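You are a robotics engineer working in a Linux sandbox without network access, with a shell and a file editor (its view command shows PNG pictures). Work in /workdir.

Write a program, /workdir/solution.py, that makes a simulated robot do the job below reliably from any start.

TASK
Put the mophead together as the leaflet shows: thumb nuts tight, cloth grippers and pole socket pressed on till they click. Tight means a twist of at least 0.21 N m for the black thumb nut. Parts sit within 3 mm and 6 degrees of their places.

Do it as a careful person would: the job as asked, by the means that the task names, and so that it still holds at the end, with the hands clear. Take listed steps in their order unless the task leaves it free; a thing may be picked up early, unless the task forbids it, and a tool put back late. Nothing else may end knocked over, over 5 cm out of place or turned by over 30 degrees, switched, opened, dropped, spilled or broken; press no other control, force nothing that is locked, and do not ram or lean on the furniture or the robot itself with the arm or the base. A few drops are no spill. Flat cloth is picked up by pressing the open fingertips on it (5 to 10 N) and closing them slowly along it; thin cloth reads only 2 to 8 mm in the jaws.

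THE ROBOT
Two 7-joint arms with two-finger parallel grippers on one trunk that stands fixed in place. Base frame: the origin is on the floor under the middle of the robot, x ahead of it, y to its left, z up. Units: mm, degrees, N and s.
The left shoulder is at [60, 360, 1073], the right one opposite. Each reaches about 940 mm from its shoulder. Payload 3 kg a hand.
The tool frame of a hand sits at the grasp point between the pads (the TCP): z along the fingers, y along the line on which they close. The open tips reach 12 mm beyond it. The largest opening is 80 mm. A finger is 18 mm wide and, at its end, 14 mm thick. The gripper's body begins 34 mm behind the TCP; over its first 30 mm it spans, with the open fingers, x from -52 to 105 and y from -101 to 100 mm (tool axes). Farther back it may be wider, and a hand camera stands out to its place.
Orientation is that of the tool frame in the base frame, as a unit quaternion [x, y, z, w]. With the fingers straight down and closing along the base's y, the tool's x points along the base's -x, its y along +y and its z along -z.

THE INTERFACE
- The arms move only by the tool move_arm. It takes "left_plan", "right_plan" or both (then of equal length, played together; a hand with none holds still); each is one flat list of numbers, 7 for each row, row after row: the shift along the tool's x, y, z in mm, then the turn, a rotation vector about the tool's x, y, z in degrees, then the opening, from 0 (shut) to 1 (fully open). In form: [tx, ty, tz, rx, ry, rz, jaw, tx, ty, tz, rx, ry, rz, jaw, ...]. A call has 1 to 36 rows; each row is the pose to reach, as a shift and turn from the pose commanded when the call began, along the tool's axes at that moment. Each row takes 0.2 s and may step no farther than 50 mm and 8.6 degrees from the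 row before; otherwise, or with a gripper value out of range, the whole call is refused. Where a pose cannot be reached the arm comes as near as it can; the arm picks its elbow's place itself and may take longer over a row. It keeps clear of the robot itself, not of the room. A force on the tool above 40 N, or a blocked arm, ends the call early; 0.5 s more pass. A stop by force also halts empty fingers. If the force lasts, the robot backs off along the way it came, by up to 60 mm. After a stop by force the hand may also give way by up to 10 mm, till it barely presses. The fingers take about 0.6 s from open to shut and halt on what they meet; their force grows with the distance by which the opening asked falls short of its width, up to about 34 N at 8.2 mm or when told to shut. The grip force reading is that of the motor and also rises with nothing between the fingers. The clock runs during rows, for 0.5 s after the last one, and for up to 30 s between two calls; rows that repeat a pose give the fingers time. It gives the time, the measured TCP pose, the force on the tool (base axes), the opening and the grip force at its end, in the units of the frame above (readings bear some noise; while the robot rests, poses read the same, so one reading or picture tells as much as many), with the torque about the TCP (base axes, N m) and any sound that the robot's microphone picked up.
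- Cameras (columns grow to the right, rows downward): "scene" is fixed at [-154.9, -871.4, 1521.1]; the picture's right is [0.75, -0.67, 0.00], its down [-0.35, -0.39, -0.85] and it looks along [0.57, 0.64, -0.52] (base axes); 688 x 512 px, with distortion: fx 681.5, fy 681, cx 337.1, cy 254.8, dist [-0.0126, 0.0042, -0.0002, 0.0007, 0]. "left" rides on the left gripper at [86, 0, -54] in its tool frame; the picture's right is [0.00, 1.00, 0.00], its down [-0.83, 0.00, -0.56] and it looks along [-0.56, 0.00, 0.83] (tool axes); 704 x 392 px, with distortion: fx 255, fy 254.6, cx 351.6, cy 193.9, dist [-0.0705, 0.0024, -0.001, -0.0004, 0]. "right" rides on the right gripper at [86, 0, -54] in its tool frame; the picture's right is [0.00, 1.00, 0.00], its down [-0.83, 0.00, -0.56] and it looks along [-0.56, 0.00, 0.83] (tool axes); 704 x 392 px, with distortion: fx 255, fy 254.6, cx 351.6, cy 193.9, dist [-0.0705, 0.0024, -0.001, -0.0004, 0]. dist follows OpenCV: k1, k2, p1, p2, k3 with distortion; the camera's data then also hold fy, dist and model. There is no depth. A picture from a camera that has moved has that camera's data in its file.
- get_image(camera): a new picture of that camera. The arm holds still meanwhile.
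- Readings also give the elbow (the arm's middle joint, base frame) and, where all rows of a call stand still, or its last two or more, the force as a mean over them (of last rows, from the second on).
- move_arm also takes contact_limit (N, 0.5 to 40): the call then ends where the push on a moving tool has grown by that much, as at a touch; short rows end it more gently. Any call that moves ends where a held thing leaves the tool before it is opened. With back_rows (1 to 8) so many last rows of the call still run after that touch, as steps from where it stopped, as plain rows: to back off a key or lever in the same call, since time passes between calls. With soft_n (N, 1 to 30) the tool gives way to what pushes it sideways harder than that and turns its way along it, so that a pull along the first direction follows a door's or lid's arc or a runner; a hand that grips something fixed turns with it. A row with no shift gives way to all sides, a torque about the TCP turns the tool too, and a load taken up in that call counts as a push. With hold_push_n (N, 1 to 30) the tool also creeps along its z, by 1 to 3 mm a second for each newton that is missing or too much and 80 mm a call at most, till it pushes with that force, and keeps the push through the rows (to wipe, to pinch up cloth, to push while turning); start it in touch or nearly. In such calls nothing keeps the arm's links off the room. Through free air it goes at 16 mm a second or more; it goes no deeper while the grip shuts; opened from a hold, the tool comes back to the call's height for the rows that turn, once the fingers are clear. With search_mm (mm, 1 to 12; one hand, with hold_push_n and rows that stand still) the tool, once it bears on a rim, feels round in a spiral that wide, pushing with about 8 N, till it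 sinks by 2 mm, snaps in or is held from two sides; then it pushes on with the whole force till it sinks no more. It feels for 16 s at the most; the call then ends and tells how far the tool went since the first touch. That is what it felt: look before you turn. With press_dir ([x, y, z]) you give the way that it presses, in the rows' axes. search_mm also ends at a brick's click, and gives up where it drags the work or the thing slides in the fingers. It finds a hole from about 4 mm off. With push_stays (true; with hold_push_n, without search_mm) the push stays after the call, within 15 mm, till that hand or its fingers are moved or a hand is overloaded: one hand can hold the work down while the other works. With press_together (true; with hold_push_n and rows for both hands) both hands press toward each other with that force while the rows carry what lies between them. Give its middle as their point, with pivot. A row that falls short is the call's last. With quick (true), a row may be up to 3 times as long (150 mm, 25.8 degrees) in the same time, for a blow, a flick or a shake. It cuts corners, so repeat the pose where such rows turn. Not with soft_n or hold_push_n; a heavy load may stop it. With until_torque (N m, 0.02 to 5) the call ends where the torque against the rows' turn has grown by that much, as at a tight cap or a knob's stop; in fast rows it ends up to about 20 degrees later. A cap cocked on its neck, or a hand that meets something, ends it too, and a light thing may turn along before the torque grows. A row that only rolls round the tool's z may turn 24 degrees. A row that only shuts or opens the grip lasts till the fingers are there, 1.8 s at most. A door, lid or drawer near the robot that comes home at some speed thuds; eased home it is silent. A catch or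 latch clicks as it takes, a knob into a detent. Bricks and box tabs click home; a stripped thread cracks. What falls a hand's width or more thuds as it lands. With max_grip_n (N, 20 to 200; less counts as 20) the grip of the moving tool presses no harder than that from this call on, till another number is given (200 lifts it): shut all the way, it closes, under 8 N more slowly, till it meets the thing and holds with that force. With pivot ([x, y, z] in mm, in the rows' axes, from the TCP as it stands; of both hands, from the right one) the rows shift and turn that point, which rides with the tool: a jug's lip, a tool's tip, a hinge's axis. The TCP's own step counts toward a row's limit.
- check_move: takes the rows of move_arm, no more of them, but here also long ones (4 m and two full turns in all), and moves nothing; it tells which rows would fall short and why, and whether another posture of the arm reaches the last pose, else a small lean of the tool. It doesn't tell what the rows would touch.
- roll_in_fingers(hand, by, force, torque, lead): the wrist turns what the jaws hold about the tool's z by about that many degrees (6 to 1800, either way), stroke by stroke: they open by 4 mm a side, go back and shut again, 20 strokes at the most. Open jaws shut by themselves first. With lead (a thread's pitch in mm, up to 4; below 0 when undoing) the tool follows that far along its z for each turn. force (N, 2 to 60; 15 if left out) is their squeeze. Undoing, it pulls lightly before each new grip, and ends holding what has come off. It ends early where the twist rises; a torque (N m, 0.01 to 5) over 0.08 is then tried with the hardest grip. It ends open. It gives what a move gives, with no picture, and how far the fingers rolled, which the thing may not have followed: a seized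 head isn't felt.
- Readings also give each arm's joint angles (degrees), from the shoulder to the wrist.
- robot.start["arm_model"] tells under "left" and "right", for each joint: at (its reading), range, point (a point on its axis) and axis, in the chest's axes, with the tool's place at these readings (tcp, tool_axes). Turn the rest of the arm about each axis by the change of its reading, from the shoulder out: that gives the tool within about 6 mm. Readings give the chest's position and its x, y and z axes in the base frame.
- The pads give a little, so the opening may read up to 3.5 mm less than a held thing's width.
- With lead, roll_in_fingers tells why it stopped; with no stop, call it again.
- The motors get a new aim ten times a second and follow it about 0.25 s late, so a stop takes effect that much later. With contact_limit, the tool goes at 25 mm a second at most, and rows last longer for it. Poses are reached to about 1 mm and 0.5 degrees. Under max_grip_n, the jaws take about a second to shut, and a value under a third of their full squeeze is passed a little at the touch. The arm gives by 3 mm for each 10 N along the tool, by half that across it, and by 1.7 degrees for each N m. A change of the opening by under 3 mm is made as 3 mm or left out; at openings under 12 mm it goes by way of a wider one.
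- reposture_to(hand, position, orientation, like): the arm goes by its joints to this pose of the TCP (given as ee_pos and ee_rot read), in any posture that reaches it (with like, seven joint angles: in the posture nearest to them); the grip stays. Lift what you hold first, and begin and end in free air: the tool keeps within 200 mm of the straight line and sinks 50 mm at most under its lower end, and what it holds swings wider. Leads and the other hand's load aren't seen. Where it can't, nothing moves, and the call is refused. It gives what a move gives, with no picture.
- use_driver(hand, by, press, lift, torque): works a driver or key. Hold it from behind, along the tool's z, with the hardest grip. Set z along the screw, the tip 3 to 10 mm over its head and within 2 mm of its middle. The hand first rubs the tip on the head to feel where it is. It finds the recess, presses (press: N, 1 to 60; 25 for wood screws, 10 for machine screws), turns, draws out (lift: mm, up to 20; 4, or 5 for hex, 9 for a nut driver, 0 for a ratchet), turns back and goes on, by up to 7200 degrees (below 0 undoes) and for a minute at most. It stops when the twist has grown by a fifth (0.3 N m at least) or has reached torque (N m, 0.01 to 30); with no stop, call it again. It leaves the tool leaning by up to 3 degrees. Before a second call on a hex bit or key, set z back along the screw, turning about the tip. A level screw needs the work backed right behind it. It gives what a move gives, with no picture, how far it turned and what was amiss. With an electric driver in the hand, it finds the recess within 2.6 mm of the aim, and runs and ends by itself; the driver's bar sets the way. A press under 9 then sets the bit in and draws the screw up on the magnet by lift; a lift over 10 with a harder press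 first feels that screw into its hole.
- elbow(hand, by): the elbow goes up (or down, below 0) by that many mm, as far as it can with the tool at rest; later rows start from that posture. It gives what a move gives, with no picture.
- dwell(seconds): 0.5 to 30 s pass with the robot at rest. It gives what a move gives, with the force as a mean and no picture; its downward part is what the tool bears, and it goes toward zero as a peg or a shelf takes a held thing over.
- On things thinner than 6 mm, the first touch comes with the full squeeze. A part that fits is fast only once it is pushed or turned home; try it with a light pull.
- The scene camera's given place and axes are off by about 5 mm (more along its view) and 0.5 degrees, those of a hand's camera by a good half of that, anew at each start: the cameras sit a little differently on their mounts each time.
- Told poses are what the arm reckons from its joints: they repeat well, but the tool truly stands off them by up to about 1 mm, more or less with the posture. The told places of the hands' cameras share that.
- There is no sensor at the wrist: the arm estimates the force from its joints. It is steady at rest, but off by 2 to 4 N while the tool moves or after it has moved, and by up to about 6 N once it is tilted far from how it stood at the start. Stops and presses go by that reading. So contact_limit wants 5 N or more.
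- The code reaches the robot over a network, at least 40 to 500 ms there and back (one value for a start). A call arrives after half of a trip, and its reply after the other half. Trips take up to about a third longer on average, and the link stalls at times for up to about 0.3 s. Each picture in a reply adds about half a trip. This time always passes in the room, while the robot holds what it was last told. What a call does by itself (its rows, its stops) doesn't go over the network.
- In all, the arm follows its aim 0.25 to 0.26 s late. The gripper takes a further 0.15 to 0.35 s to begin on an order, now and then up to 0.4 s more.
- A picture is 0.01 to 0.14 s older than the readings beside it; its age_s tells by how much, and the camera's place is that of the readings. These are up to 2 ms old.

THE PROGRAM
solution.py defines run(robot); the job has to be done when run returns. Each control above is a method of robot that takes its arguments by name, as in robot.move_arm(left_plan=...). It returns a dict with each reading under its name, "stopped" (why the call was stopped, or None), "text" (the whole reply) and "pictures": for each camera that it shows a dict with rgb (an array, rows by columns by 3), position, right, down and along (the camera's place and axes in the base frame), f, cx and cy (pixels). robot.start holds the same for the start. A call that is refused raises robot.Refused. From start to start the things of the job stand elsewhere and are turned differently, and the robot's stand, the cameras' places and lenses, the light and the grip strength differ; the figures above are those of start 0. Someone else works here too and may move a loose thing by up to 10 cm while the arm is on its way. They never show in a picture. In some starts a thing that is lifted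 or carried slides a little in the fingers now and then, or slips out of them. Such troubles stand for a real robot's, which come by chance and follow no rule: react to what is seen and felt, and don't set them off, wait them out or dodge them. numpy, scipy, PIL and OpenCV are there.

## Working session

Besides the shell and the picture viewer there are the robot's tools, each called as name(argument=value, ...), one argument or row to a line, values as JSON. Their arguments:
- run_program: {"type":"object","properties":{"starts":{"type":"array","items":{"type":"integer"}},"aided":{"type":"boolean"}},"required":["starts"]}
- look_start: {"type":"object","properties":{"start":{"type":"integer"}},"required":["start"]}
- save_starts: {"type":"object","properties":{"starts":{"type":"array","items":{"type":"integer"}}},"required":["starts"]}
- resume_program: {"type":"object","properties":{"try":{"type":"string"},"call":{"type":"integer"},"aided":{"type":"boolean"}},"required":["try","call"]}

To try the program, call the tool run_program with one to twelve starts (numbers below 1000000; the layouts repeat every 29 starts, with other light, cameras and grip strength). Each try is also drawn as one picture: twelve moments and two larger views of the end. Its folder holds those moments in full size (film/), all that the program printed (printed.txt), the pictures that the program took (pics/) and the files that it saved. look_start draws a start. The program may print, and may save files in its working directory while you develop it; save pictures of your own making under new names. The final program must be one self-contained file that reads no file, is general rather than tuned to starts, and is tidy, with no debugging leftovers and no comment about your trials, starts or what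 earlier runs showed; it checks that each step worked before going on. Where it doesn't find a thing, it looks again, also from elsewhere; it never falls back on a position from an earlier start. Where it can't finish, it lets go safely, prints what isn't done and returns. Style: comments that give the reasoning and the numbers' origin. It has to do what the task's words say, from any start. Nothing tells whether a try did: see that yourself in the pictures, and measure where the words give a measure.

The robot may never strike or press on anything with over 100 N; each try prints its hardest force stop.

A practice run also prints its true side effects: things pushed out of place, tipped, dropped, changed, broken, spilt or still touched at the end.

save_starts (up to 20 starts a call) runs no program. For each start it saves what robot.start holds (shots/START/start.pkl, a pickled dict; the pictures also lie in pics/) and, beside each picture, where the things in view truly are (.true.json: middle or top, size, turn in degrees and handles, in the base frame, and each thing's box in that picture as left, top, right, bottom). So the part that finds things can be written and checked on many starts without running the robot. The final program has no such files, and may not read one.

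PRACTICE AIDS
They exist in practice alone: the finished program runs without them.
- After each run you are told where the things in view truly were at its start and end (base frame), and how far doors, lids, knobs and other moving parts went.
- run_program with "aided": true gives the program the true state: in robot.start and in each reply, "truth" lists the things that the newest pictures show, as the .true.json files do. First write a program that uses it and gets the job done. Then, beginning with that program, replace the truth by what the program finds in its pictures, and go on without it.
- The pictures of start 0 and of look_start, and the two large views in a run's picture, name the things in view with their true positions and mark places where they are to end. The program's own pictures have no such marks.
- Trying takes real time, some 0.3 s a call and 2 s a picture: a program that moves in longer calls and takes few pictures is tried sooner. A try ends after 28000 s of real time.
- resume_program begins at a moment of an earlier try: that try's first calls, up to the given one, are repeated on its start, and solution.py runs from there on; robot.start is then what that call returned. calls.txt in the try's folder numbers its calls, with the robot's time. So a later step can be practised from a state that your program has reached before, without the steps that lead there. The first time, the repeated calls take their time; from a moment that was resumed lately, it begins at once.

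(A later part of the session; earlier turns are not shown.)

View /workdir/pics/end037.png

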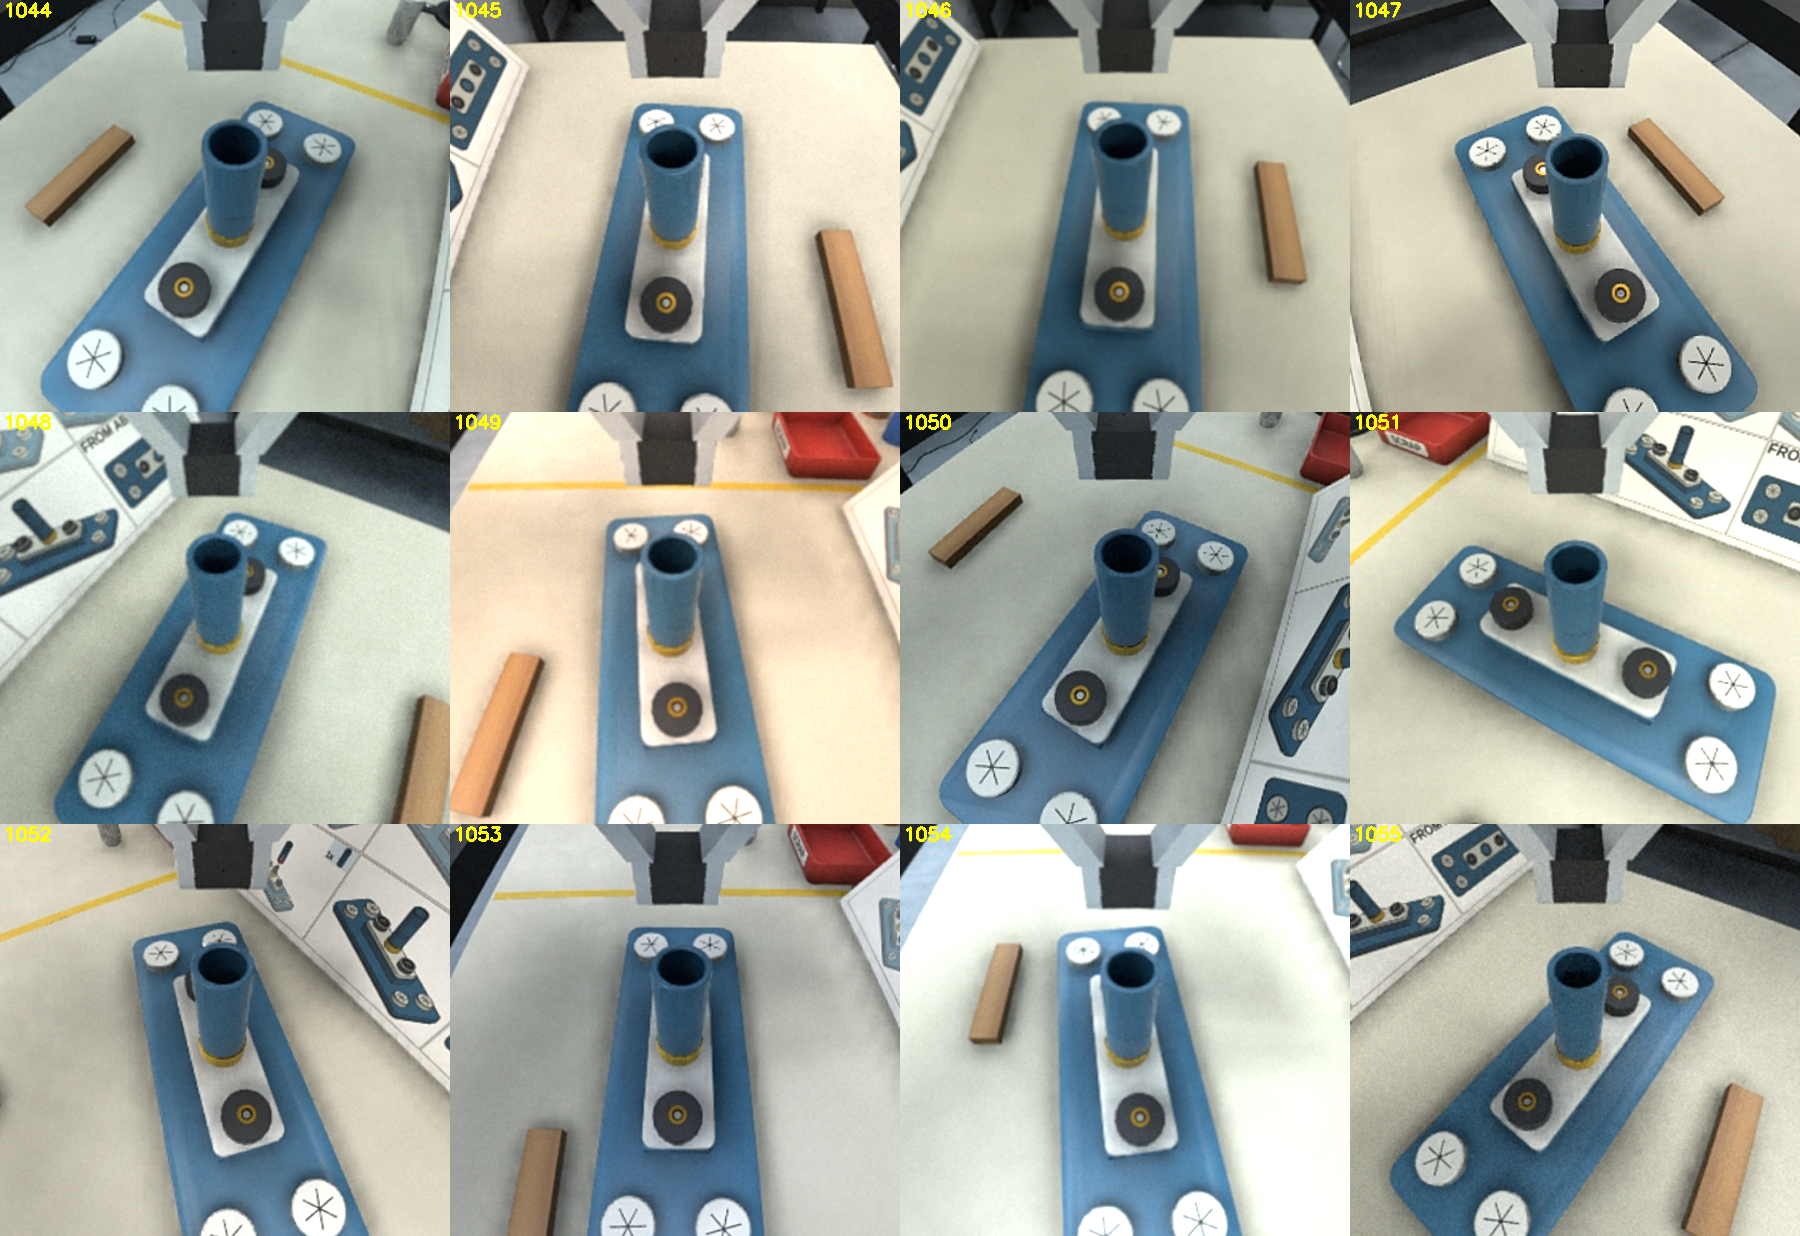

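run_program(
  starts=[1056,1057,1058,1059,1060,1061,1062,1063,1064],
  aided=false,
)

```text
start 1056: the program ran to its end; ended at 1174 s after 607 calls; force stops 0; side effects: none; picture: runs/038_start1056/film.png
truly, at the start (base frame, mm): mop frame middle [625.0, 61.0, 764.0], turned 89.0 degrees; swivel post middle [557.0, 274.0, 768.0], turned -55.0 degrees; keeper plate middle [520.0, -45.0, 756.0], turned -77.0 degrees; yellow marker ring middle [407.0, -185.0, 746.0], turned -125.0 degrees; pole socket middle [497.0, -170.0, 754.0], turned 75.0 degrees; black thumb nut middle [477.0, 252.0, 746.0], turned 154.0 degrees; black thumb nut middle [426.0, -62.0, 746.0], turned -125.0 degrees; cloth gripper middle [403.0, 59.0, 748.0], turned 10.0 degrees; cloth gripper middle [415.0, 168.0, 748.0], turned 167.0 degrees; cloth gripper middle [628.0, 238.0, 748.0], turned -140.0 degrees; cloth gripper middle [587.0, -211.0, 748.0], turned 173.0 degrees; new filter middle [650.0, 340.0, 770.0], turned -90.0 degrees; scrap tray middle [760.0, 305.0, 755.0], turned -90.0 degrees; vacuum motor unit middle [730.0, 450.0, 808.0], turned -90.0 degrees; wooden rest middle [520.0, -45.0, 746.0], turned -77.0 degrees; crevice nozzle middle [880.0, 270.0, 762.0], turned -90.0 degrees
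truly, at the end (base frame, mm): mop frame middle [627.0, 63.0, 764.0], turned 89.0 degrees; keeper plate middle [628.0, 62.0, 773.0], turned -91.0 degrees; yellow marker ring middle [627.0, 63.0, 783.0], turned -5.0 degrees; pole socket middle [627.0, 63.0, 825.0], turned 13.0 degrees; black thumb nut middle [628.0, 111.0, 783.0], turned 162.0 degrees; black thumb nut middle [626.0, 15.0, 783.0], turned -86.0 degrees; cloth gripper middle [598.0, -40.0, 756.0], turned -36.0 degrees; cloth gripper middle [655.0, 165.0, 756.0], turned 150.0 degrees; cloth gripper middle [603.0, 166.0, 756.0], turned -36.0 degrees; cloth gripper middle [650.0, -41.0, 756.0], turned -112.0 degrees; dosing cup middle [655.0, 645.0, 768.0], turned -90.0 degrees; new filter middle [650.0, 340.0, 770.0], turned -90.0 degrees; vacuum motor unit middle [730.0, 450.0, 808.0], turned -90.0 degrees
Looking again: the jaws closed to 0.0 mm where the cloth gripper was.
The mophead is put together.

start 1057: the program ran to its end; ended at 1068 s after 560 calls; force stops 0; side effects: none; picture: runs/038_start1057/film.png
truly, at the start (base frame, mm): mop frame middle [454.0, -113.0, 764.0], turned -93.0 degrees; swivel post middle [617.0, 68.0, 768.0], turned 150.0 degrees; keeper plate middle [348.0, -85.0, 756.0], turned -88.0 degrees; yellow marker ring middle [606.0, -241.0, 746.0], turned -111.0 degrees; pole socket middle [528.0, -314.0, 754.0], turned 86.0 degrees; black thumb nut middle [500.0, 201.0, 746.0], turned 115.0 degrees; black thumb nut middle [286.0, -218.0, 746.0], turned -121.0 degrees; cloth gripper middle [504.0, 65.0, 748.0], turned 119.0 degrees; cloth gripper middle [564.0, -76.0, 748.0], turned -75.0 degrees; cloth gripper middle [319.0, 18.0,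 748.0], turned 88.0 degrees; cloth gripper middle [292.0, -73.0, 748.0], turned 173.0 degrees; mophead leaflet middle [770.0, -120.0, 873.0], turned -88.0 degrees; new filter middle [550.0, 240.0, 770.0], turned -90.0 degrees; scrap tray middle [660.0, 205.0, 755.0], turned -90.0 degrees; crevice nozzle middle [780.0, 170.0, 762.0], turned -90.0 degrees; foam sleeve middle [780.0, 240.0, 762.0], turned -90.0 degrees
truly, at the end (base frame, mm): mop frame middle [453.0, -114.0, 764.0], turned -93.0 degrees; swivel post middle [453.0, -113.0, 783.0], turned -93.0 degrees; keeper plate middle [452.0, -113.0, 773.0], turned -93.0 degrees; yellow marker ring middle [453.0, -113.0, 783.0], turned -68.0 degrees; pole socket middle [453.0, -113.0, 825.0], turned -78.0 degrees; black thumb nut middle [455.0, -66.0, 783.0], turned 176.0 degrees; black thumb nut middle [450.0, -162.0, 783.0], turned -103.0 degrees; cloth gripper middle [484.0, -12.0, 756.0], turned 146.0 degrees; cloth gripper middle [473.0, -218.0, 756.0], turned -63.0 degrees; cloth gripper middle [421.0, -215.0, 756.0], turned 25.0 degrees; cloth gripper middle [432.0, -9.0, 756.0], turned -55.0 degrees; dosing cup middle [555.0, 545.0, 768.0], turned -90.0 degrees; vacuum motor unit middle [630.0, 350.0, 808.0], turned -90.0 degrees; clogged filter middle [700.0, 440.0, 770.0], turned -90.0 degrees; new filter middle [550.0, 240.0, 770.0], turned -90.0 degrees; peg board middle [710.0, 555.0, 765.0], turned -90.0 degrees
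The mophead is put together.

start 1058: the program ran to its end; ended at 1060 s after 604 calls; force stops 0; side effects: none; picture: runs/038_start1058/film.png
truly, at the start (base frame, mm): mop frame middle [487.0, 25.0, 764.0], turned -85.0 degrees; swivel post middle [382.0, 237.0, 768.0], turned -40.0 degrees; keeper plate middle [378.0, -25.0, 756.0], turned -94.0 degrees; yellow marker ring middle [494.0, -158.0, 746.0], turned -156.0 degrees; pole socket middle [329.0, 132.0, 754.0], turned 47.0 degrees; black thumb nut middle [270.0, 45.0, 746.0], turned -24.0 degrees; black thumb nut middle [588.0, 6.0, 746.0], turned 126.0 degrees; cloth gripper middle [447.0, 226.0, 748.0], turned -104.0 degrees; cloth gripper middle [295.0, -10.0, 748.0], turned 10.0 degrees; cloth gripper middle [280.0, -155.0, 748.0], turned 38.0 degrees; cloth gripper middle [374.0, -135.0, 748.0], turned 71.0 degrees; new filter middle [550.0, 340.0, 770.0], turned -90.0 degrees; vacuum motor unit middle [630.0, 450.0, 808.0], turned -90.0 degrees; scrap tray middle [660.0, 305.0, 755.0], turned -90.0 degrees; mophead leaflet middle [743.0, -19.0, 873.0], turned -90.0 degrees; crevice nozzle middle [780.0, 270.0, 762.0], turned -90.0 degrees
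truly, at the end (base frame, mm): mop frame middle [488.0, 26.0, 764.0], turned -85.0 degrees; swivel post middle [489.0, 26.0, 783.0], turned -85.0 degrees; keeper plate middle [489.0, 25.0, 773.0], turned -85.0 degrees; yellow marker ring middle [488.0, 26.0, 783.0], turned -148.0 degrees; pole socket middle [489.0, 26.0, 825.0], turned -70.0 degrees; black thumb nut middle [484.0, 74.0, 783.0], turned -11.0 degrees; black thumb nut middle [492.0, -22.0, 783.0], turned -175.0 degrees; cloth gripper middle [505.0, 131.0, 756.0], turned -129.0 degrees; cloth gripper middle [471.0, -79.0, 756.0], turned -29.0 degrees; cloth gripper middle [454.0, 126.0, 756.0], turned 118.0 degrees; cloth gripper middle [523.0, -75.0, 756.0], turned 76.0 degrees; vacuum motor unit middle [630.0, 450.0, 808.0], turned -90.0 degrees; new filter middle [550.0, 340.0, 770.0], turned -90.0 degrees; clogged filter middle [700.0, 540.0, 770.0], turned -90.0 degrees; scrap tray middle [660.0, 305.0, 755.0], turned -90.0 degrees; peg board middle [710.0, 655.0, 765.0], turned -90.0 degrees
Looking again: the jaws closed to 0.0 mm where the cloth gripper was.
The mophead is put together.

start 1059: the program ran to its end; ended at 1048 s after 561 calls; force stops 1, the hardest at 40 N; side effects: none; picture: runs/038_start1059/film.png
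truly, at the start (base frame, mm): mop frame middle [490.0, -45.0, 764.0], turned -90.0 degrees; swivel post middle [323.0, 66.0, 768.0], turned -75.0 degrees; keeper plate middle [363.0, -129.0, 756.0], turned -79.0 degrees; yellow marker ring middle [590.0, 67.0, 746.0], turned 86.0 degrees; pole socket middle [397.0, 5.0, 754.0], turned 70.0 degrees; black thumb nut middle [581.0, 153.0, 746.0], turned 155.0 degrees; black thumb nut middle [584.0, -53.0, 746.0], turned 140.0 degrees; cloth gripper middle [503.0, 215.0, 748.0], turned -155.0 degrees; cloth gripper middle [386.0, 116.0, 748.0], turned -37.0 degrees; cloth gripper middle [405.0, -253.0, 748.0], turned -32.0 degrees; cloth gripper middle [588.0, -174.0, 748.0], turned 131.0 degrees; scrap tray middle [660.0, 255.0, 755.0], turned -90.0 degrees; new filter middle [550.0, 290.0, 770.0], turned -90.0 degrees; vacuum motor unit middle [630.0, 400.0, 808.0], turned -90.0 degrees; crevice nozzle middle [780.0, 220.0, 762.0], turned -90.0 degrees; foam sleeve middle [780.0, 290.0, 762.0], turned -90.0 degrees
truly, at the end (base frame, mm): mop frame middle [489.0, -44.0, 764.0], turned -90.0 degrees; keeper plate middle [489.0, -43.0, 773.0], turned -90.0 degrees; yellow marker ring middle [489.0, -43.0, 783.0], turned -20.0 degrees; pole socket middle [489.0, -44.0, 825.0], turned -64.0 degrees; black thumb nut middle [488.0, -92.0, 783.0], turned -1.0 degrees; black thumb nut middle [489.0, 4.0, 783.0], turned -167.0 degrees; cloth gripper middle [463.0, 59.0, 756.0], turned -110.0 degrees; cloth gripper middle [515.0, 58.0, 756.0], turned -8.0 degrees; cloth gripper middle [462.0, -147.0, 756.0], turned -47.0 degrees; cloth gripper middle [514.0, -148.0, 756.0], turned -169.0 degrees; dosing cup middle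 [555.0, 595.0, 768.0], turned -90.0 degrees; vacuum motor unit middle [630.0, 400.0, 808.0], turned -90.0 degrees; new filter middle [550.0, 290.0, 770.0], turned -90.0 degrees; clogged filter middle [700.0, 490.0, 770.0], turned -90.0 degrees; peg board middle [710.0, 605.0, 765.0], turned -90.0 degrees
The mophead is put together.

start 1060: the program ran to its end; ended at 1046 s after 606 calls; force stops 0; side effects: none; picture: runs/038_start1060/film.png
truly, at the start (base frame, mm): mop frame middle [479.0, 62.0, 764.0], turned -83.0 degrees; swivel post middle [344.0, 268.0, 768.0], turned -98.0 degrees; keeper plate middle [347.0, 151.0, 756.0], turned -71.0 degrees; yellow marker ring middle [294.0, -19.0, 746.0], turned -151.0 degrees; pole socket middle [600.0, -54.0, 754.0], turned -106.0 degrees; black thumb nut middle [589.0, 176.0, 746.0], turned -46.0 degrees; black thumb nut middle [556.0, -123.0, 746.0], turned -11.0 degrees; cloth gripper middle [592.0, 62.0, 748.0], turned -172.0 degrees; cloth gripper middle [398.0, 252.0, 748.0], turned -171.0 degrees; cloth gripper middle [496.0, 313.0, 748.0], turned 139.0 degrees; cloth gripper middle [344.0, -105.0, 748.0], turned 108.0 degrees; mophead leaflet middle [752.0, 34.0, 873.0], turned -92.0 degrees; new filter middle [550.0, 390.0, 770.0], turned -90.0 degrees; wooden rest middle [347.0, 151.0, 746.0], turned -71.0 degrees; scrap tray middle [660.0, 355.0, 755.0], turned -90.0 degrees; vacuum motor unit middle [630.0, 500.0, 808.0], turned -90.0 degrees
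truly, at the end (base frame, mm): mop frame middle [482.0, 59.0, 764.0], turned -84.0 degrees; keeper plate middle [482.0, 59.0, 773.0], turned -85.0 degrees; yellow marker ring middle [483.0, 59.0, 783.0], turned -130.0 degrees; pole socket middle [483.0, 58.0, 825.0], turned -66.0 degrees; black thumb nut middle [477.0, 106.0, 783.0], turned -105.0 degrees; black thumb nut middle [487.0, 11.0, 783.0], turned -26.0 degrees; cloth gripper middle [518.0, -41.0, 756.0], turned 149.0 degrees; cloth gripper middle [446.0, 159.0, 756.0], turned 179.0 degrees; cloth gripper middle [498.0, 164.0, 756.0], turned 160.0 degrees; cloth gripper middle [466.0, -46.0, 756.0], turned 68.0 degrees; new filter middle [550.0, 390.0, 770.0], turned -90.0 degrees; scrap tray middle [660.0, 355.0, 755.0], turned -90.0 degrees
The mophead is put together.

start 1061: the program ran to its end; ended at 1276 s after 635 calls; force stops 0; side effects: none; picture: runs/038_start1061/film.png
truly, at the start (base frame, mm): mop frame middle [625.0, 48.0, 764.0], turned -100.0 degrees; swivel post middle [761.0, 187.0, 768.0], turned -97.0 degrees; keeper plate middle [495.0, 12.0, 756.0], turned -93.0 degrees; yellow marker ring middle [746.0, -52.0, 746.0], turned -123.0 degrees; pole socket middle [514.0, -161.0, 754.0], turned -54.0 degrees; black thumb nut middle [435.0, -121.0, 746.0], turned -58.0 degrees; black thumb nut middle [675.0, -171.0, 746.0], turned 61.0 degrees; cloth gripper middle [658.0, 230.0, 748.0], turned -20.0 degrees; cloth gripper middle [501.0, 285.0, 748.0], turned 93.0 degrees; cloth gripper middle [441.0, 208.0, 748.0], turned 63.0 degrees; cloth gripper middle [411.0, 66.0, 748.0], turned 180.0 degrees; new filter middle [700.0, 340.0, 770.0], turned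 -90.0 degrees; vacuum motor unit middle [780.0, 450.0, 808.0], turned -90.0 degrees; wooden rest middle [495.0, 12.0, 746.0], turned -93.0 degrees; scrap tray middle [810.0, 305.0, 755.0], turned -90.0 degrees; crevice nozzle middle [930.0, 270.0, 762.0], turned -90.0 degrees
truly, at the end (base frame, mm): mop frame middle [628.0, 49.0, 764.0], turned -103.0 degrees; keeper plate middle [629.0, 48.0, 773.0], turned -103.0 degrees; yellow marker ring middle [628.0, 50.0, 783.0], turned -104.0 degrees; pole socket middle [629.0, 49.0, 825.0], turned 17.0 degrees; black thumb nut middle [639.0, 95.0, 783.0], turned -75.0 degrees; black thumb nut middle [617.0, 2.0, 783.0], turned 163.0 degrees; cloth gripper middle [626.0, 155.0, 756.0], turned 109.0 degrees; cloth gripper middle [579.0, -46.0, 756.0], turned -4.0 degrees; cloth gripper middle [630.0, -58.0, 756.0], turned -149.0 degrees; dosing cup middle [705.0, 645.0, 768.0], turned -90.0 degrees; new filter middle [700.0, 340.0, 770.0], turned -90.0 degrees
Looking again: the jaws closed to 0.0 mm where the cloth gripper was.
The mophead is put together.

start 1062: the program ran to its end; ended at 1190 s after 613 calls; force stops 0; side effects: none; picture: runs/038_start1062/film.png
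truly, at the start (base frame, mm): mop frame middle [540.0, 5.0, 764.0], turned -90.0 degrees; swivel post middle [618.0, 222.0, 768.0], turned 51.0 degrees; keeper plate middle [413.0, 81.0, 756.0], turned -127.0 degrees; yellow marker ring middle [347.0, -134.0, 746.0], turned -161.0 degrees; pole socket middle [643.0, -75.0, 754.0], turned 117.0 degrees; black thumb nut middle [348.0, -47.0, 746.0], turned -104.0 degrees; black thumb nut middle [553.0, 201.0, 746.0], turned 112.0 degrees; cloth gripper middle [633.0, 110.0, 748.0], turned -24.0 degrees; cloth gripper middle [471.0, 285.0, 748.0], turned 99.0 degrees; cloth gripper middle [450.0, 207.0, 748.0], turned 54.0 degrees; cloth gripper middle [416.0, -91.0, 748.0], turned 150.0 degrees; new filter middle [600.0, 340.0, 770.0], turned -90.0 degrees; vacuum motor unit middle [680.0, 450.0, 808.0], turned -90.0 degrees; mophead leaflet middle [793.0, 4.0, 873.0], turned -92.0 degrees; scrap tray middle [710.0, 305.0, 755.0], turned -90.0 degrees; wooden rest middle [413.0, 81.0, 746.0], turned -127.0 degrees
truly, at the end (base frame, mm): mop frame middle [540.0, 6.0, 764.0], turned -91.0 degrees; swivel post middle [540.0, 7.0, 783.0], turned -90.0 degrees; keeper plate middle [540.0, 7.0, 773.0], turned -90.0 degrees; yellow marker ring middle [540.0, 6.0, 783.0], turned -100.0 degrees; pole socket middle [540.0, 7.0, 825.0], turned -35.0 degrees; black thumb nut middle [539.0, -42.0, 783.0], turned -140.0 degrees; black thumb nut middle [540.0, 54.0, 783.0], turned 90.0 degrees; cloth gripper middle [567.0, 109.0, 756.0], turned -70.0 degrees; cloth gripper middle [515.0, 109.0, 756.0], turned 76.0 degrees; cloth gripper middle [513.0, -97.0, 756.0], turned -22.0 degrees; cloth gripper middle [565.0,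 -97.0, 756.0], turned 135.0 degrees; dosing cup middle [605.0, 645.0, 768.0], turned -90.0 degrees; vacuum motor unit middle [680.0, 450.0, 808.0], turned -90.0 degrees; new filter middle [600.0, 340.0, 770.0], turned -90.0 degrees; clogged filter middle [750.0, 540.0, 770.0], turned -90.0 degrees
Looking again: the jaws closed to 0.0 mm where the cloth gripper was.
The mophead is put together.

start 1063: the program ran to its end; ended at 1190 s after 572 calls; force stops 0; side effects: none; picture: runs/038_start1063/film.png
truly, at the start (base frame, mm): mop frame middle [502.0, 66.0, 764.0], turned -89.0 degrees; swivel post middle [375.0, 227.0, 768.0], turned -95.0 degrees; keeper plate middle [390.0, 38.0, 756.0], turned -69.0 degrees; yellow marker ring middle [599.0, -34.0, 746.0], turned 61.0 degrees; pole socket middle [376.0, -177.0, 754.0], turned 44.0 degrees; black thumb nut middle [471.0, 374.0, 746.0], turned 68.0 degrees; black thumb nut middle [607.0, 84.0, 746.0], turned 168.0 degrees; cloth gripper middle [608.0, 191.0, 748.0], turned 51.0 degrees; cloth gripper middle [402.0, 301.0, 748.0], turned -71.0 degrees; cloth gripper middle [500.0, 316.0, 748.0], turned 51.0 degrees; cloth gripper middle [522.0, -154.0, 748.0], turned 20.0 degrees; new filter middle [600.0, 390.0, 770.0], turned -90.0 degrees; vacuum motor unit middle [680.0, 500.0, 808.0], turned -90.0 degrees; scrap tray middle [710.0, 355.0, 755.0], turned -90.0 degrees; crevice nozzle middle [830.0, 320.0, 762.0], turned -90.0 degrees; foam sleeve middle [830.0, 390.0, 762.0], turned -90.0 degrees
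truly, at the end (base frame, mm): mop frame middle [503.0, 67.0, 764.0], turned -88.0 degrees; keeper plate middle [502.0, 66.0, 773.0], turned -89.0 degrees; yellow marker ring middle [503.0, 67.0, 783.0], turned 123.0 degrees; pole socket middle [504.0, 66.0, 825.0], turned -43.0 degrees; black thumb nut middle [501.0, 115.0, 783.0], turned 36.0 degrees; black thumb nut middle [504.0, 19.0, 783.0], turned 90.0 degrees; cloth gripper middle [480.0, -37.0, 756.0], turned -68.0 degrees; cloth gripper middle [474.0, 169.0, 756.0], turned -9.0 degrees; cloth gripper middle [526.0, 170.0, 756.0], turned -9.0 degrees; cloth gripper middle [532.0, -35.0, 756.0], turned 21.0 degrees; new filter middle [600.0, 390.0, 770.0], turned -90.0 degrees; vacuum motor unit middle [680.0, 500.0, 808.0], turned -90.0 degrees; clogged filter middle [750.0, 590.0, 770.0], turned -90.0 degrees
The mophead is put together.

start 1064: the program ran to its end; ended at 1061 s after 586 calls; force stops 0; side effects: none; picture: runs/038_start1064/film.png
truly, at the start (base frame, mm): mop frame middle [664.0, 34.0, 764.0], turned 81.0 degrees; swivel post middle [395.0, 197.0, 768.0], turned 22.0 degrees; keeper plate middle [458.0, 38.0, 756.0], turned -85.0 degrees; yellow marker ring middle [667.0, -197.0, 746.0], turned -64.0 degrees; pole socket middle [526.0, -87.0, 754.0], turned -100.0 degrees; black thumb nut middle [527.0, 80.0, 746.0], turned -101.0 degrees; black thumb nut middle [389.0, -44.0, 746.0], turned 36.0 degrees; cloth gripper middle [544.0, 9.0, 748.0], turned 169.0 degrees; cloth gripper middle [591.0, 226.0, 748.0], turned -86.0 degrees; cloth gripper middle [419.0, -203.0, 748.0], turned 35.0 degrees; cloth gripper middle [480.0, -174.0, 748.0], turned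 136.0 degrees; new filter middle [650.0, 340.0, 770.0], turned -90.0 degrees; vacuum motor unit middle [730.0, 450.0, 808.0], turned -90.0 degrees; scrap tray middle [760.0, 305.0, 755.0], turned -90.0 degrees; wooden rest middle [458.0, 38.0, 746.0], turned -85.0 degrees; crevice nozzle middle [880.0, 270.0, 762.0], turned -90.0 degrees
truly, at the end (base frame, mm): mop frame middle [666.0, 35.0, 764.0], turned 81.0 degrees; keeper plate middle [666.0, 35.0, 773.0], turned -99.0 degrees; yellow marker ring middle [666.0, 35.0, 783.0], turned -61.0 degrees; pole socket middle [667.0, 34.0, 825.0], turned 156.0 degrees; black thumb nut middle [658.0, -12.0, 783.0], turned -160.0 degrees; black thumb nut middle [673.0, 83.0, 783.0], turned -23.0 degrees; cloth gripper middle [675.0, -70.0, 756.0], turned -95.0 degrees; cloth gripper middle [708.0, 133.0, 756.0], turned -6.0 degrees; cloth gripper middle [657.0, 141.0, 756.0], turned 97.0 degrees; cloth gripper middle [624.0, -62.0, 756.0], turned 81.0 degrees; new filter middle [650.0, 340.0, 770.0], turned -90.0 degrees; vacuum motor unit middle [730.0, 450.0, 808.0], turned -90.0 degrees
The mophead is put together.
```

```bash
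cd /workdir && md5sum solution.py && cat > /tmp/ends.py <<'E'
import glob,cv2,sys,numpy as np
ims=[]
for r in sorted(glob.glob(f'runs/{sys.argv[1]}_*')):
    fs=sorted(glob.glob(r+'/pics/*.png'),key=lambda f:int(f.split('/')[-1].split('_')[0]))
    im=cv2.imread(fs[-1])[0:330,152:552][::-1,::-1]
    im=cv2.convertScaleAbs(im,alpha=1.35)
    cv2.putText(im,r[-4:],(3,16),0,.6,(0,255,255),2);ims.append(im)
n=int(sys.argv[2])
while len(ims)%n: ims.append(ims[0]*0)
cv2.imwrite('pics/ends.png',np.vstack([np.hstack(ims[i:i+n]) for i in range(0,len(ims),n)]))
E
python /tmp/ends.py 038 3
```

```text
75d66afb2fad35495497f1f80373509b  solution.py
```

View /workdir/pics/ends.png

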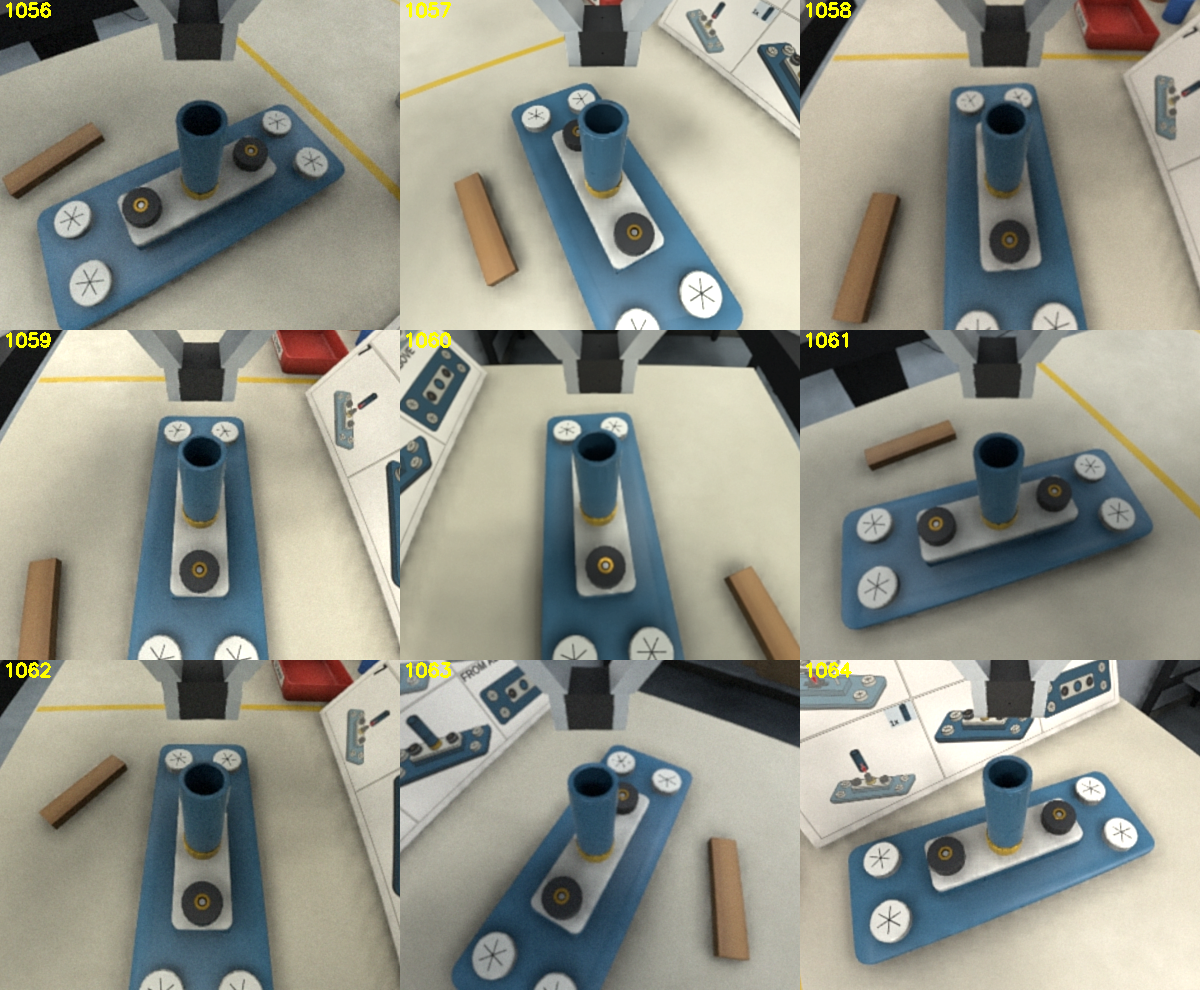

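run_program(
  starts=[1065,1066,1067,1068,1069,1070,1071,1072],
  aided=false,
)

```text
start 1065: the program ran to its end; ended at 945 s after 559 calls; force stops 1, the hardest at 40 N; side effects: none; picture: runs/039_start1065/film.png
truly, at the start (base frame, mm): mop frame middle [580.0, 19.0, 764.0], turned 100.0 degrees; swivel post middle [478.0, 218.0, 768.0], turned -115.0 degrees; keeper plate middle [471.0, -8.0, 756.0], turned -90.0 degrees; yellow marker ring middle [658.0, -213.0, 746.0], turned 139.0 degrees; pole socket middle [406.0, -181.0, 754.0], turned -39.0 degrees; black thumb nut middle [633.0, 193.0, 746.0], turned -90.0 degrees; black thumb nut middle [687.0, 67.0, 746.0], turned -178.0 degrees; cloth gripper middle [483.0, -184.0, 748.0], turned 17.0 degrees; cloth gripper middle [392.0, 79.0, 748.0], turned 167.0 degrees; cloth gripper middle [468.0, 150.0, 748.0], turned -88.0 degrees; cloth gripper middle [408.0, -77.0, 748.0], turned 139.0 degrees; new filter middle [650.0, 340.0, 770.0], turned -90.0 degrees; scrap tray middle [760.0, 305.0, 755.0], turned -90.0 degrees; wooden rest middle [471.0, -8.0, 746.0], turned -90.0 degrees; vacuum motor unit middle [730.0, 450.0, 808.0], turned -90.0 degrees; mophead leaflet middle [842.0, 1.0, 873.0], turned -85.0 degrees
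truly, at the end (base frame, mm): mop frame middle [582.0, 20.0, 764.0], turned 99.0 degrees; swivel post middle [582.0, 21.0, 783.0], turned -81.0 degrees; keeper plate middle [583.0, 20.0, 773.0], turned -81.0 degrees; yellow marker ring middle [583.0, 20.0, 783.0], turned -165.0 degrees; pole socket middle [583.0, 21.0, 825.0], turned -110.0 degrees; black thumb nut middle [574.0, 68.0, 783.0], turned -108.0 degrees; black thumb nut middle [590.0, -27.0, 783.0], turned 133.0 degrees; cloth gripper middle [624.0, -77.0, 756.0], turned 56.0 degrees; cloth gripper middle [591.0, 126.0, 756.0], turned 177.0 degrees; cloth gripper middle [540.0, 118.0, 756.0], turned -65.0 degrees; cloth gripper middle [573.0, -86.0, 756.0], turned 132.0 degrees; dosing cup middle [655.0, 645.0, 768.0], turned -90.0 degrees; new filter middle [650.0, 340.0, 770.0], turned -90.0 degrees; vacuum motor unit middle [730.0, 450.0, 808.0], turned -90.0 degrees
The mophead is put together.

start 1066: the program ran to its end; ended at 1224 s after 612 calls; force stops 0; side effects: none; picture: runs/039_start1066/film.png
truly, at the start (base frame, mm): mop frame middle [465.0, -41.0, 764.0], turned -92.0 degrees; swivel post middle [393.0, 178.0, 768.0], turned -93.0 degrees; keeper plate middle [343.0, 21.0, 756.0], turned -78.0 degrees; yellow marker ring middle [578.0, -131.0, 746.0], turned 89.0 degrees; pole socket middle [330.0, -148.0, 754.0], turned -172.0 degrees; black thumb nut middle [309.0, -225.0, 746.0], turned 87.0 degrees; black thumb nut middle [276.0, 22.0, 746.0], turned -21.0 degrees; cloth gripper middle [533.0, 190.0, 748.0], turned -167.0 degrees; cloth gripper middle [289.0, 173.0, 748.0], turned -4.0 degrees; cloth gripper middle [334.0, -85.0, 748.0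], turned 85.0 degrees; cloth gripper middle [567.0, -233.0, 748.0], turned 110.0 degrees; new filter middle [550.0, 290.0, 770.0], turned -90.0 degrees; scrap tray middle [660.0, 255.0, 755.0], turned -90.0 degrees; vacuum motor unit middle [630.0, 400.0, 808.0], turned -90.0 degrees; crevice nozzle middle [780.0, 220.0, 762.0], turned -90.0 degrees; foam sleeve middle [780.0, 290.0, 762.0], turned -90.0 degrees
truly, at the end (base frame, mm): mop frame middle [467.0, -41.0, 764.0], turned -93.0 degrees; keeper plate middle [467.0, -41.0, 773.0], turned -93.0 degrees; yellow marker ring middle [467.0, -41.0, 783.0], turned 161.0 degrees; pole socket middle [468.0, -42.0, 825.0], turned 27.0 degrees; black thumb nut middle [470.0, 7.0, 783.0], turned 150.0 degrees; black thumb nut middle [464.0, -89.0, 783.0], turned -33.0 degrees; cloth gripper middle [447.0, 64.0, 756.0], turned 98.0 degrees; cloth gripper middle [499.0, 60.0, 756.0], turned -52.0 degrees; cloth gripper middle [435.0, -142.0, 756.0], turned 37.0 degrees; cloth gripper middle [487.0, -145.0, 756.0], turned 136.0 degrees; vacuum motor unit middle [630.0, 400.0, 808.0], turned -90.0 degrees; new filter middle [550.0, 290.0, 770.0], turned -90.0 degrees; clogged filter middle [700.0, 490.0, 770.0], turned -90.0 degrees; peg board middle [710.0, 605.0, 765.0], turned -90.0 degrees
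Looking again: the plate slipped out of the right hand.
The mophead is put together.

start 1067: the program ran to its end; ended at 1355 s after 705 calls; force stops 0; side effects: none; picture: runs/039_start1067/film.png
truly, at the start (base frame, mm): mop frame middle [495.0, 69.0, 764.0], turned -92.0 degrees; swivel post middle [383.0, 226.0, 768.0], turned -167.0 degrees; keeper plate middle [378.0, 110.0, 756.0], turned -68.0 degrees; yellow marker ring middle [457.0, -106.0, 746.0], turned 47.0 degrees; pole socket middle [370.0, -18.0, 754.0], turned 55.0 degrees; black thumb nut middle [288.0, 72.0, 746.0], turned 177.0 degrees; black thumb nut middle [606.0, 157.0, 746.0], turned -36.0 degrees; cloth gripper middle [456.0, 337.0, 748.0], turned 138.0 degrees; cloth gripper middle [603.0, 50.0, 748.0], turned -25.0 degrees; cloth gripper middle [362.0, 363.0, 748.0], turned -172.0 degrees; cloth gripper middle [301.0, -140.0, 748.0], turned 0.0 degrees; scrap tray middle [660.0, 355.0, 755.0], turned -90.0 degrees; new filter middle [550.0, 390.0, 770.0], turned -90.0 degrees; crevice nozzle middle [780.0, 320.0, 762.0], turned -90.0 degrees; mophead leaflet middle [743.0, 52.0, 873.0], turned -91.0 degrees; foam sleeve middle [780.0, 390.0, 762.0], turned -90.0 degrees
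truly, at the end (base frame, mm): mop frame middle [495.0, 67.0, 764.0], turned -92.0 degrees; keeper plate middle [494.0, 67.0, 773.0], turned -92.0 degrees; yellow marker ring middle [495.0, 67.0, 783.0], turned 30.0 degrees; pole socket middle [495.0, 66.0, 825.0], turned 54.0 degrees; black thumb nut middle [493.0, 19.0, 783.0], turned -177.0 degrees; black thumb nut middle [496.0, 115.0, 783.0], turned -135.0 degrees; cloth gripper middle [525.0, 169.0, 756.0], turned 91.0 degrees; cloth gripper middle [516.0, -37.0, 756.0], turned -72.0 degrees; cloth gripper middle [473.0, 171.0, 756.0], turned 142.0 degrees; cloth gripper middle [464.0, -35.0, 756.0], turned -35.0 degrees; vacuum motor unit middle [630.0, 500.0, 808.0], turned -90.0 degrees; new filter middle [550.0, 390.0, 770.0], turned -90.0 degrees; clogged filter middle [700.0, 590.0, 770.0], turned -90.0 degrees; scrap tray middle [660.0, 355.0, 755.0], turned -90.0 degrees
Looking again: the cloth gripper slipped out of the left hand.
Looking again: the post slipped out of the left hand.
Looking again: the jaws closed to 0.0 mm where the nut was.
Looking again: the socket is not where it was seen.
The mophead is put together.

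start 1068: the program ran to its end; ended at 1161 s after 604 calls; force stops 0; side effects: none; picture: runs/039_start1068/film.png
truly, at the start (base frame, mm): mop frame middle [532.0, 143.0, 764.0], turned -98.0 degrees; swivel post middle [419.0, 288.0, 768.0], turned 147.0 degrees; keeper plate middle [412.0, 53.0, 756.0], turned -79.0 degrees; yellow marker ring middle [361.0, 154.0, 746.0], turned -7.0 degrees; pole socket middle [544.0, -48.0, 754.0], turned 151.0 degrees; black thumb nut middle [510.0, 372.0, 746.0], turned 165.0 degrees; black thumb nut middle [630.0, 72.0, 746.0], turned -178.0 degrees; cloth gripper middle [632.0, 195.0, 748.0], turned -79.0 degrees; cloth gripper middle [401.0, -72.0, 748.0], turned -169.0 degrees; cloth gripper middle [352.0, 392.0, 748.0], turned -16.0 degrees; cloth gripper middle [333.0, 225.0, 748.0], turned 47.0 degrees; new filter middle [600.0, 440.0, 770.0], turned -90.0 degrees; mophead leaflet middle [792.0, 95.0, 873.0], turned -94.0 degrees; wooden rest middle [412.0, 53.0, 746.0], turned -79.0 degrees; scrap tray middle [710.0, 405.0, 755.0], turned -90.0 degrees; vacuum motor unit middle [680.0, 550.0, 808.0], turned -90.0 degrees
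truly, at the end (base frame, mm): mop frame middle [534.0, 146.0, 764.0], turned -98.0 degrees; keeper plate middle [534.0, 145.0, 773.0], turned -98.0 degrees; yellow marker ring middle [535.0, 145.0, 783.0], turned 3.0 degrees; pole socket middle [535.0, 145.0, 825.0], turned 3.0 degrees; black thumb nut middle [541.0, 194.0, 783.0], turned 120.0 degrees; black thumb nut middle [528.0, 98.0, 783.0], turned 111.0 degrees; cloth gripper middle [495.0, 47.0, 756.0], turned -101.0 degrees; cloth gripper middle [546.0, 40.0, 756.0], turned -146.0 degrees; cloth gripper middle [522.0, 252.0, 756.0], turned -143.0 degrees; cloth gripper middle [574.0, 244.0, 756.0], turned -6.0 degrees; new filter middle [600.0, 440.0, 770.0], turned -90.0 degrees; vacuum motor unit middle [680.0, 550.0, 808.0], turned -90.0 degrees; dosing cup middle [605.0, 745.0, 768.0], turned -90.0 degrees; scrap tray middle [710.0, 405.0, 755.0], turned -90.0 degrees
Looking again: the socket slipped out of the right hand.
The mophead is put together.

start 1069: the program ran to its end; ended at 1154 s after 619 calls; force stops 0; side effects: none; picture: runs/039_start1069/film.png
truly, at the start (base frame, mm): mop frame middle [526.0, -77.0, 764.0], turned -84.0 degrees; swivel post middle [535.0, 116.0, 768.0], turned -6.0 degrees; keeper plate middle [383.0, 25.0, 756.0], turned -95.0 degrees; yellow marker ring middle [661.0, -173.0, 746.0], turned -173.0 degrees; pole socket middle [377.0, -153.0, 754.0], turned 87.0 degrees; black thumb nut middle [644.0, 118.0, 746.0], turned -147.0 degrees; black thumb nut middle [637.0, -66.0, 746.0], turned 91.0 degrees; cloth gripper middle [429.0, -176.0, 748.0], turned 3.0 degrees; cloth gripper middle [359.0, 164.0, 748.0], turned 88.0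 degrees; cloth gripper middle [394.0, -236.0, 748.0], turned -97.0 degrees; cloth gripper middle [648.0, -120.0, 748.0], turned 30.0 degrees; new filter middle [600.0, 290.0, 770.0], turned -90.0 degrees; vacuum motor unit middle [680.0, 400.0, 808.0], turned -90.0 degrees; scrap tray middle [710.0, 255.0, 755.0], turned -90.0 degrees; wooden rest middle [383.0, 25.0, 746.0], turned -95.0 degrees; crevice nozzle middle [830.0, 220.0, 762.0], turned -90.0 degrees
truly, at the end (base frame, mm): mop frame middle [527.0, -78.0, 764.0], turned -84.0 degrees; swivel post middle [527.0, -78.0, 783.0], turned -84.0 degrees; keeper plate middle [527.0, -78.0, 773.0], turned -84.0 degrees; yellow marker ring middle [527.0, -78.0, 783.0], turned -92.0 degrees; pole socket middle [528.0, -78.0, 824.0], turned 26.0 degrees; black thumb nut middle [522.0, -30.0, 783.0], turned 63.0 degrees; black thumb nut middle [532.0, -126.0, 783.0], turned 123.0 degrees; cloth gripper middle [563.0, -178.0, 756.0], turned 54.0 degrees; cloth gripper middle [542.0, 27.0, 756.0], turned 109.0 degrees; cloth gripper middle [511.0, -183.0, 756.0], turned -100.0 degrees; cloth gripper middle [490.0, 22.0, 756.0], turned 103.0 degrees; dosing cup middle [605.0, 595.0, 768.0], turned -90.0 degrees; vacuum motor unit middle [680.0, 400.0, 808.0], turned -90.0 degrees; new filter middle [600.0, 290.0, 770.0], turned -90.0 degrees; clogged filter middle [750.0, 490.0, 770.0], turned -90.0 degrees
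Looking again: the post slipped out of the left hand.
The mophead is put together.

start 1070: the program ran to its end; ended at 1151 s after 618 calls; force stops 1, the hardest at 40 N; side effects: none; picture: runs/039_start1070/film.png
truly, at the start (base frame, mm): mop frame middle [486.0, 61.0, 764.0], turned -91.0 degrees; swivel post middle [428.0, -124.0, 768.0], turned -70.0 degrees; keeper plate middle [330.0, -8.0, 756.0], turned -85.0 degrees; yellow marker ring middle [268.0, -163.0, 746.0], turned 22.0 degrees; pole socket middle [591.0, 26.0, 754.0], turned 10.0 degrees; black thumb nut middle [286.0, -107.0, 746.0], turned -68.0 degrees; black thumb nut middle [611.0, 83.0, 746.0], turned -163.0 degrees; cloth gripper middle [543.0, 248.0, 748.0], turned 111.0 degrees; cloth gripper middle [392.0, 364.0, 748.0], turned 26.0 degrees; cloth gripper middle [580.0, 186.0, 748.0], turned 41.0 degrees; cloth gripper middle [265.0, -4.0, 748.0], turned 159.0 degrees; new filter middle [550.0, 390.0, 770.0], turned -90.0 degrees; vacuum motor unit middle [630.0, 500.0, 808.0], turned -90.0 degrees; scrap tray middle [660.0, 355.0, 755.0], turned -90.0 degrees; wooden rest middle [330.0, -8.0, 746.0], turned -85.0 degrees; mophead leaflet middle [750.0, 42.0, 873.0], turned -88.0 degrees
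truly, at the end (base frame, mm): mop frame middle [487.0, 58.0, 764.0], turned -92.0 degrees; keeper plate middle [486.0, 57.0, 773.0], turned -92.0 degrees; yellow marker ring middle [487.0, 57.0, 783.0], turned 65.0 degrees; pole socket middle [487.0, 57.0, 825.0], turned -59.0 degrees; black thumb nut middle [485.0, 10.0, 783.0], turned -66.0 degrees; black thumb nut middle [489.0, 106.0, 783.0], turned 107.0 degrees; cloth gripper middle [517.0, 160.0, 756.0], turned 124.0 degrees; cloth gripper middle [465.0, 162.0, 756.0], turned -21.0 degrees; cloth gripper middle [509.0, -46.0, 756.0], turned -6.0 degrees; cloth gripper middle [457.0, -44.0, 756.0], turned -98.0 degrees; vacuum motor unit middle [630.0, 500.0, 808.0], turned -90.0 degrees; new filter middle [550.0, 390.0, 770.0], turned -90.0 degrees; dosing cup middle [555.0, 695.0, 768.0], turned -90.0 degrees; clogged filter middle [700.0, 590.0, 770.0], turned -90.0 degrees; scrap tray middle [660.0, 355.0, 755.0], turned -90.0 degrees
The mophead is put together.

start 1071: the program ran to its end; ended at 1053 s after 592 calls; force stops 0; side effects: none; picture: runs/039_start1071/film.png
truly, at the start (base frame, mm): mop frame middle [586.0, -75.0, 764.0], turned -87.0 degrees; swivel post middle [515.0, 136.0, 768.0], turned -174.0 degrees; keeper plate middle [456.0, -38.0, 756.0], turned -114.0 degrees; yellow marker ring middle [469.0, -147.0, 746.0], turned -123.0 degrees; pole socket middle [394.0, -162.0, 754.0], turned -61.0 degrees; black thumb nut middle [573.0, 208.0, 746.0], turned -26.0 degrees; black thumb nut middle [688.0, -10.0, 746.0], turned -46.0 degrees; cloth gripper middle [429.0, 92.0, 748.0], turned -60.0 degrees; cloth gripper middle [660.0, 129.0, 748.0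], turned -30.0 degrees; cloth gripper middle [503.0, 212.0, 748.0], turned 17.0 degrees; cloth gripper middle [468.0, -207.0, 748.0], turned 97.0 degrees; new filter middle [650.0, 290.0, 770.0], turned -90.0 degrees; wooden rest middle [456.0, -38.0, 746.0], turned -114.0 degrees; scrap tray middle [760.0, 255.0, 755.0], turned -90.0 degrees; mophead leaflet middle [844.0, -66.0, 873.0], turned -88.0 degrees; vacuum motor unit middle [730.0, 400.0, 808.0], turned -90.0 degrees
truly, at the end (base frame, mm): mop frame middle [586.0, -75.0, 764.0], turned -84.0 degrees; swivel post middle [587.0, -75.0, 783.0], turned 96.0 degrees; keeper plate middle [586.0, -75.0, 773.0], turned -84.0 degrees; yellow marker ring middle [586.0, -74.0, 783.0], turned -87.0 degrees; pole socket middle [587.0, -74.0, 825.0], turned -100.0 degrees; black thumb nut middle [581.0, -27.0, 783.0], turned -70.0 degrees; black thumb nut middle [591.0, -123.0, 783.0], turned 44.0 degrees; cloth gripper middle [571.0, -180.0, 756.0], turned -85.0 degrees; cloth gripper middle [602.0, 30.0, 756.0], turned -144.0 degrees; cloth gripper middle [550.0, 25.0, 756.0], turned 52.0 degrees; cloth gripper middle [622.0, -175.0, 756.0], turned 57.0 degrees; vacuum motor unit middle [730.0, 400.0, 808.0], turned -90.0 degrees; new filter middle [650.0, 290.0, 770.0], turned -90.0 degrees
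The mophead is put together.

start 1072: the program ran to its end; ended at 1296 s after 632 calls; force stops 0; side effects: none; picture: runs/039_start1072/film.png
truly, at the start (base frame, mm): mop frame middle [476.0, -37.0, 764.0], turned -90.0 degrees; swivel post middle [599.0, 135.0, 768.0], turned -99.0 degrees; keeper plate middle [356.0, -132.0, 756.0], turned -112.0 degrees; yellow marker ring middle [360.0, -32.0, 746.0], turned -180.0 degrees; pole socket middle [313.0, -254.0, 754.0], turned -42.0 degrees; black thumb nut middle [609.0, -54.0, 746.0], turned 36.0 degrees; black thumb nut middle [585.0, -220.0, 746.0], turned 3.0 degrees; cloth gripper middle [570.0, 44.0, 748.0], turned -56.0 degrees; cloth gripper middle [371.0, 105.0, 748.0], turned -86.0 degrees; cloth gripper middle [311.0, 120.0, 748.0], turned -21.0 degrees; cloth gripper middle [477.0, -220.0, 748.0], turned 67.0 degrees; new filter middle [550.0, 290.0, 770.0], turned -90.0 degrees; wooden rest middle [356.0, -132.0, 746.0], turned -112.0 degrees; mophead leaflet middle [763.0, -61.0, 873.0], turned -87.0 degrees; scrap tray middle [660.0, 255.0, 755.0], turned -90.0 degrees; crevice nozzle middle [780.0, 220.0, 762.0], turned -90.0 degrees
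truly, at the end (base frame, mm): mop frame middle [469.0, -39.0, 764.0], turned -88.0 degrees; keeper plate middle [469.0, -39.0, 773.0], turned -88.0 degrees; yellow marker ring middle [469.0, -38.0, 783.0], turned -118.0 degrees; pole socket middle [470.0, -38.0, 825.0], turned -73.0 degrees; black thumb nut middle [471.0, -87.0, 783.0], turned 94.0 degrees; black thumb nut middle [468.0, 9.0, 783.0], turned 31.0 degrees; cloth gripper middle [492.0, 65.0, 756.0], turned 21.0 degrees; cloth gripper middle [447.0, -142.0, 756.0], turned -159.0 degrees; cloth gripper middle [440.0, 63.0, 756.0], turned 12.0 degrees; cloth gripper middle [499.0, -141.0, 756.0], turned 83.0 degrees; dosing cup middle [555.0, 595.0, 768.0], turned -90.0 degrees; vacuum motor unit middle [630.0, 400.0, 808.0], turned -90.0 degrees; new filter middle [550.0, 290.0, 770.0], turned -90.0 degrees; clogged filter middle [700.0, 490.0, 770.0], turned -90.0 degrees; peg board middle [710.0, 605.0, 765.0], turned -90.0 degrees
Looking again: the cloth gripper slipped out of the right hand.
Looking again: the plate slipped out of the right hand.
The mophead is put together.
```

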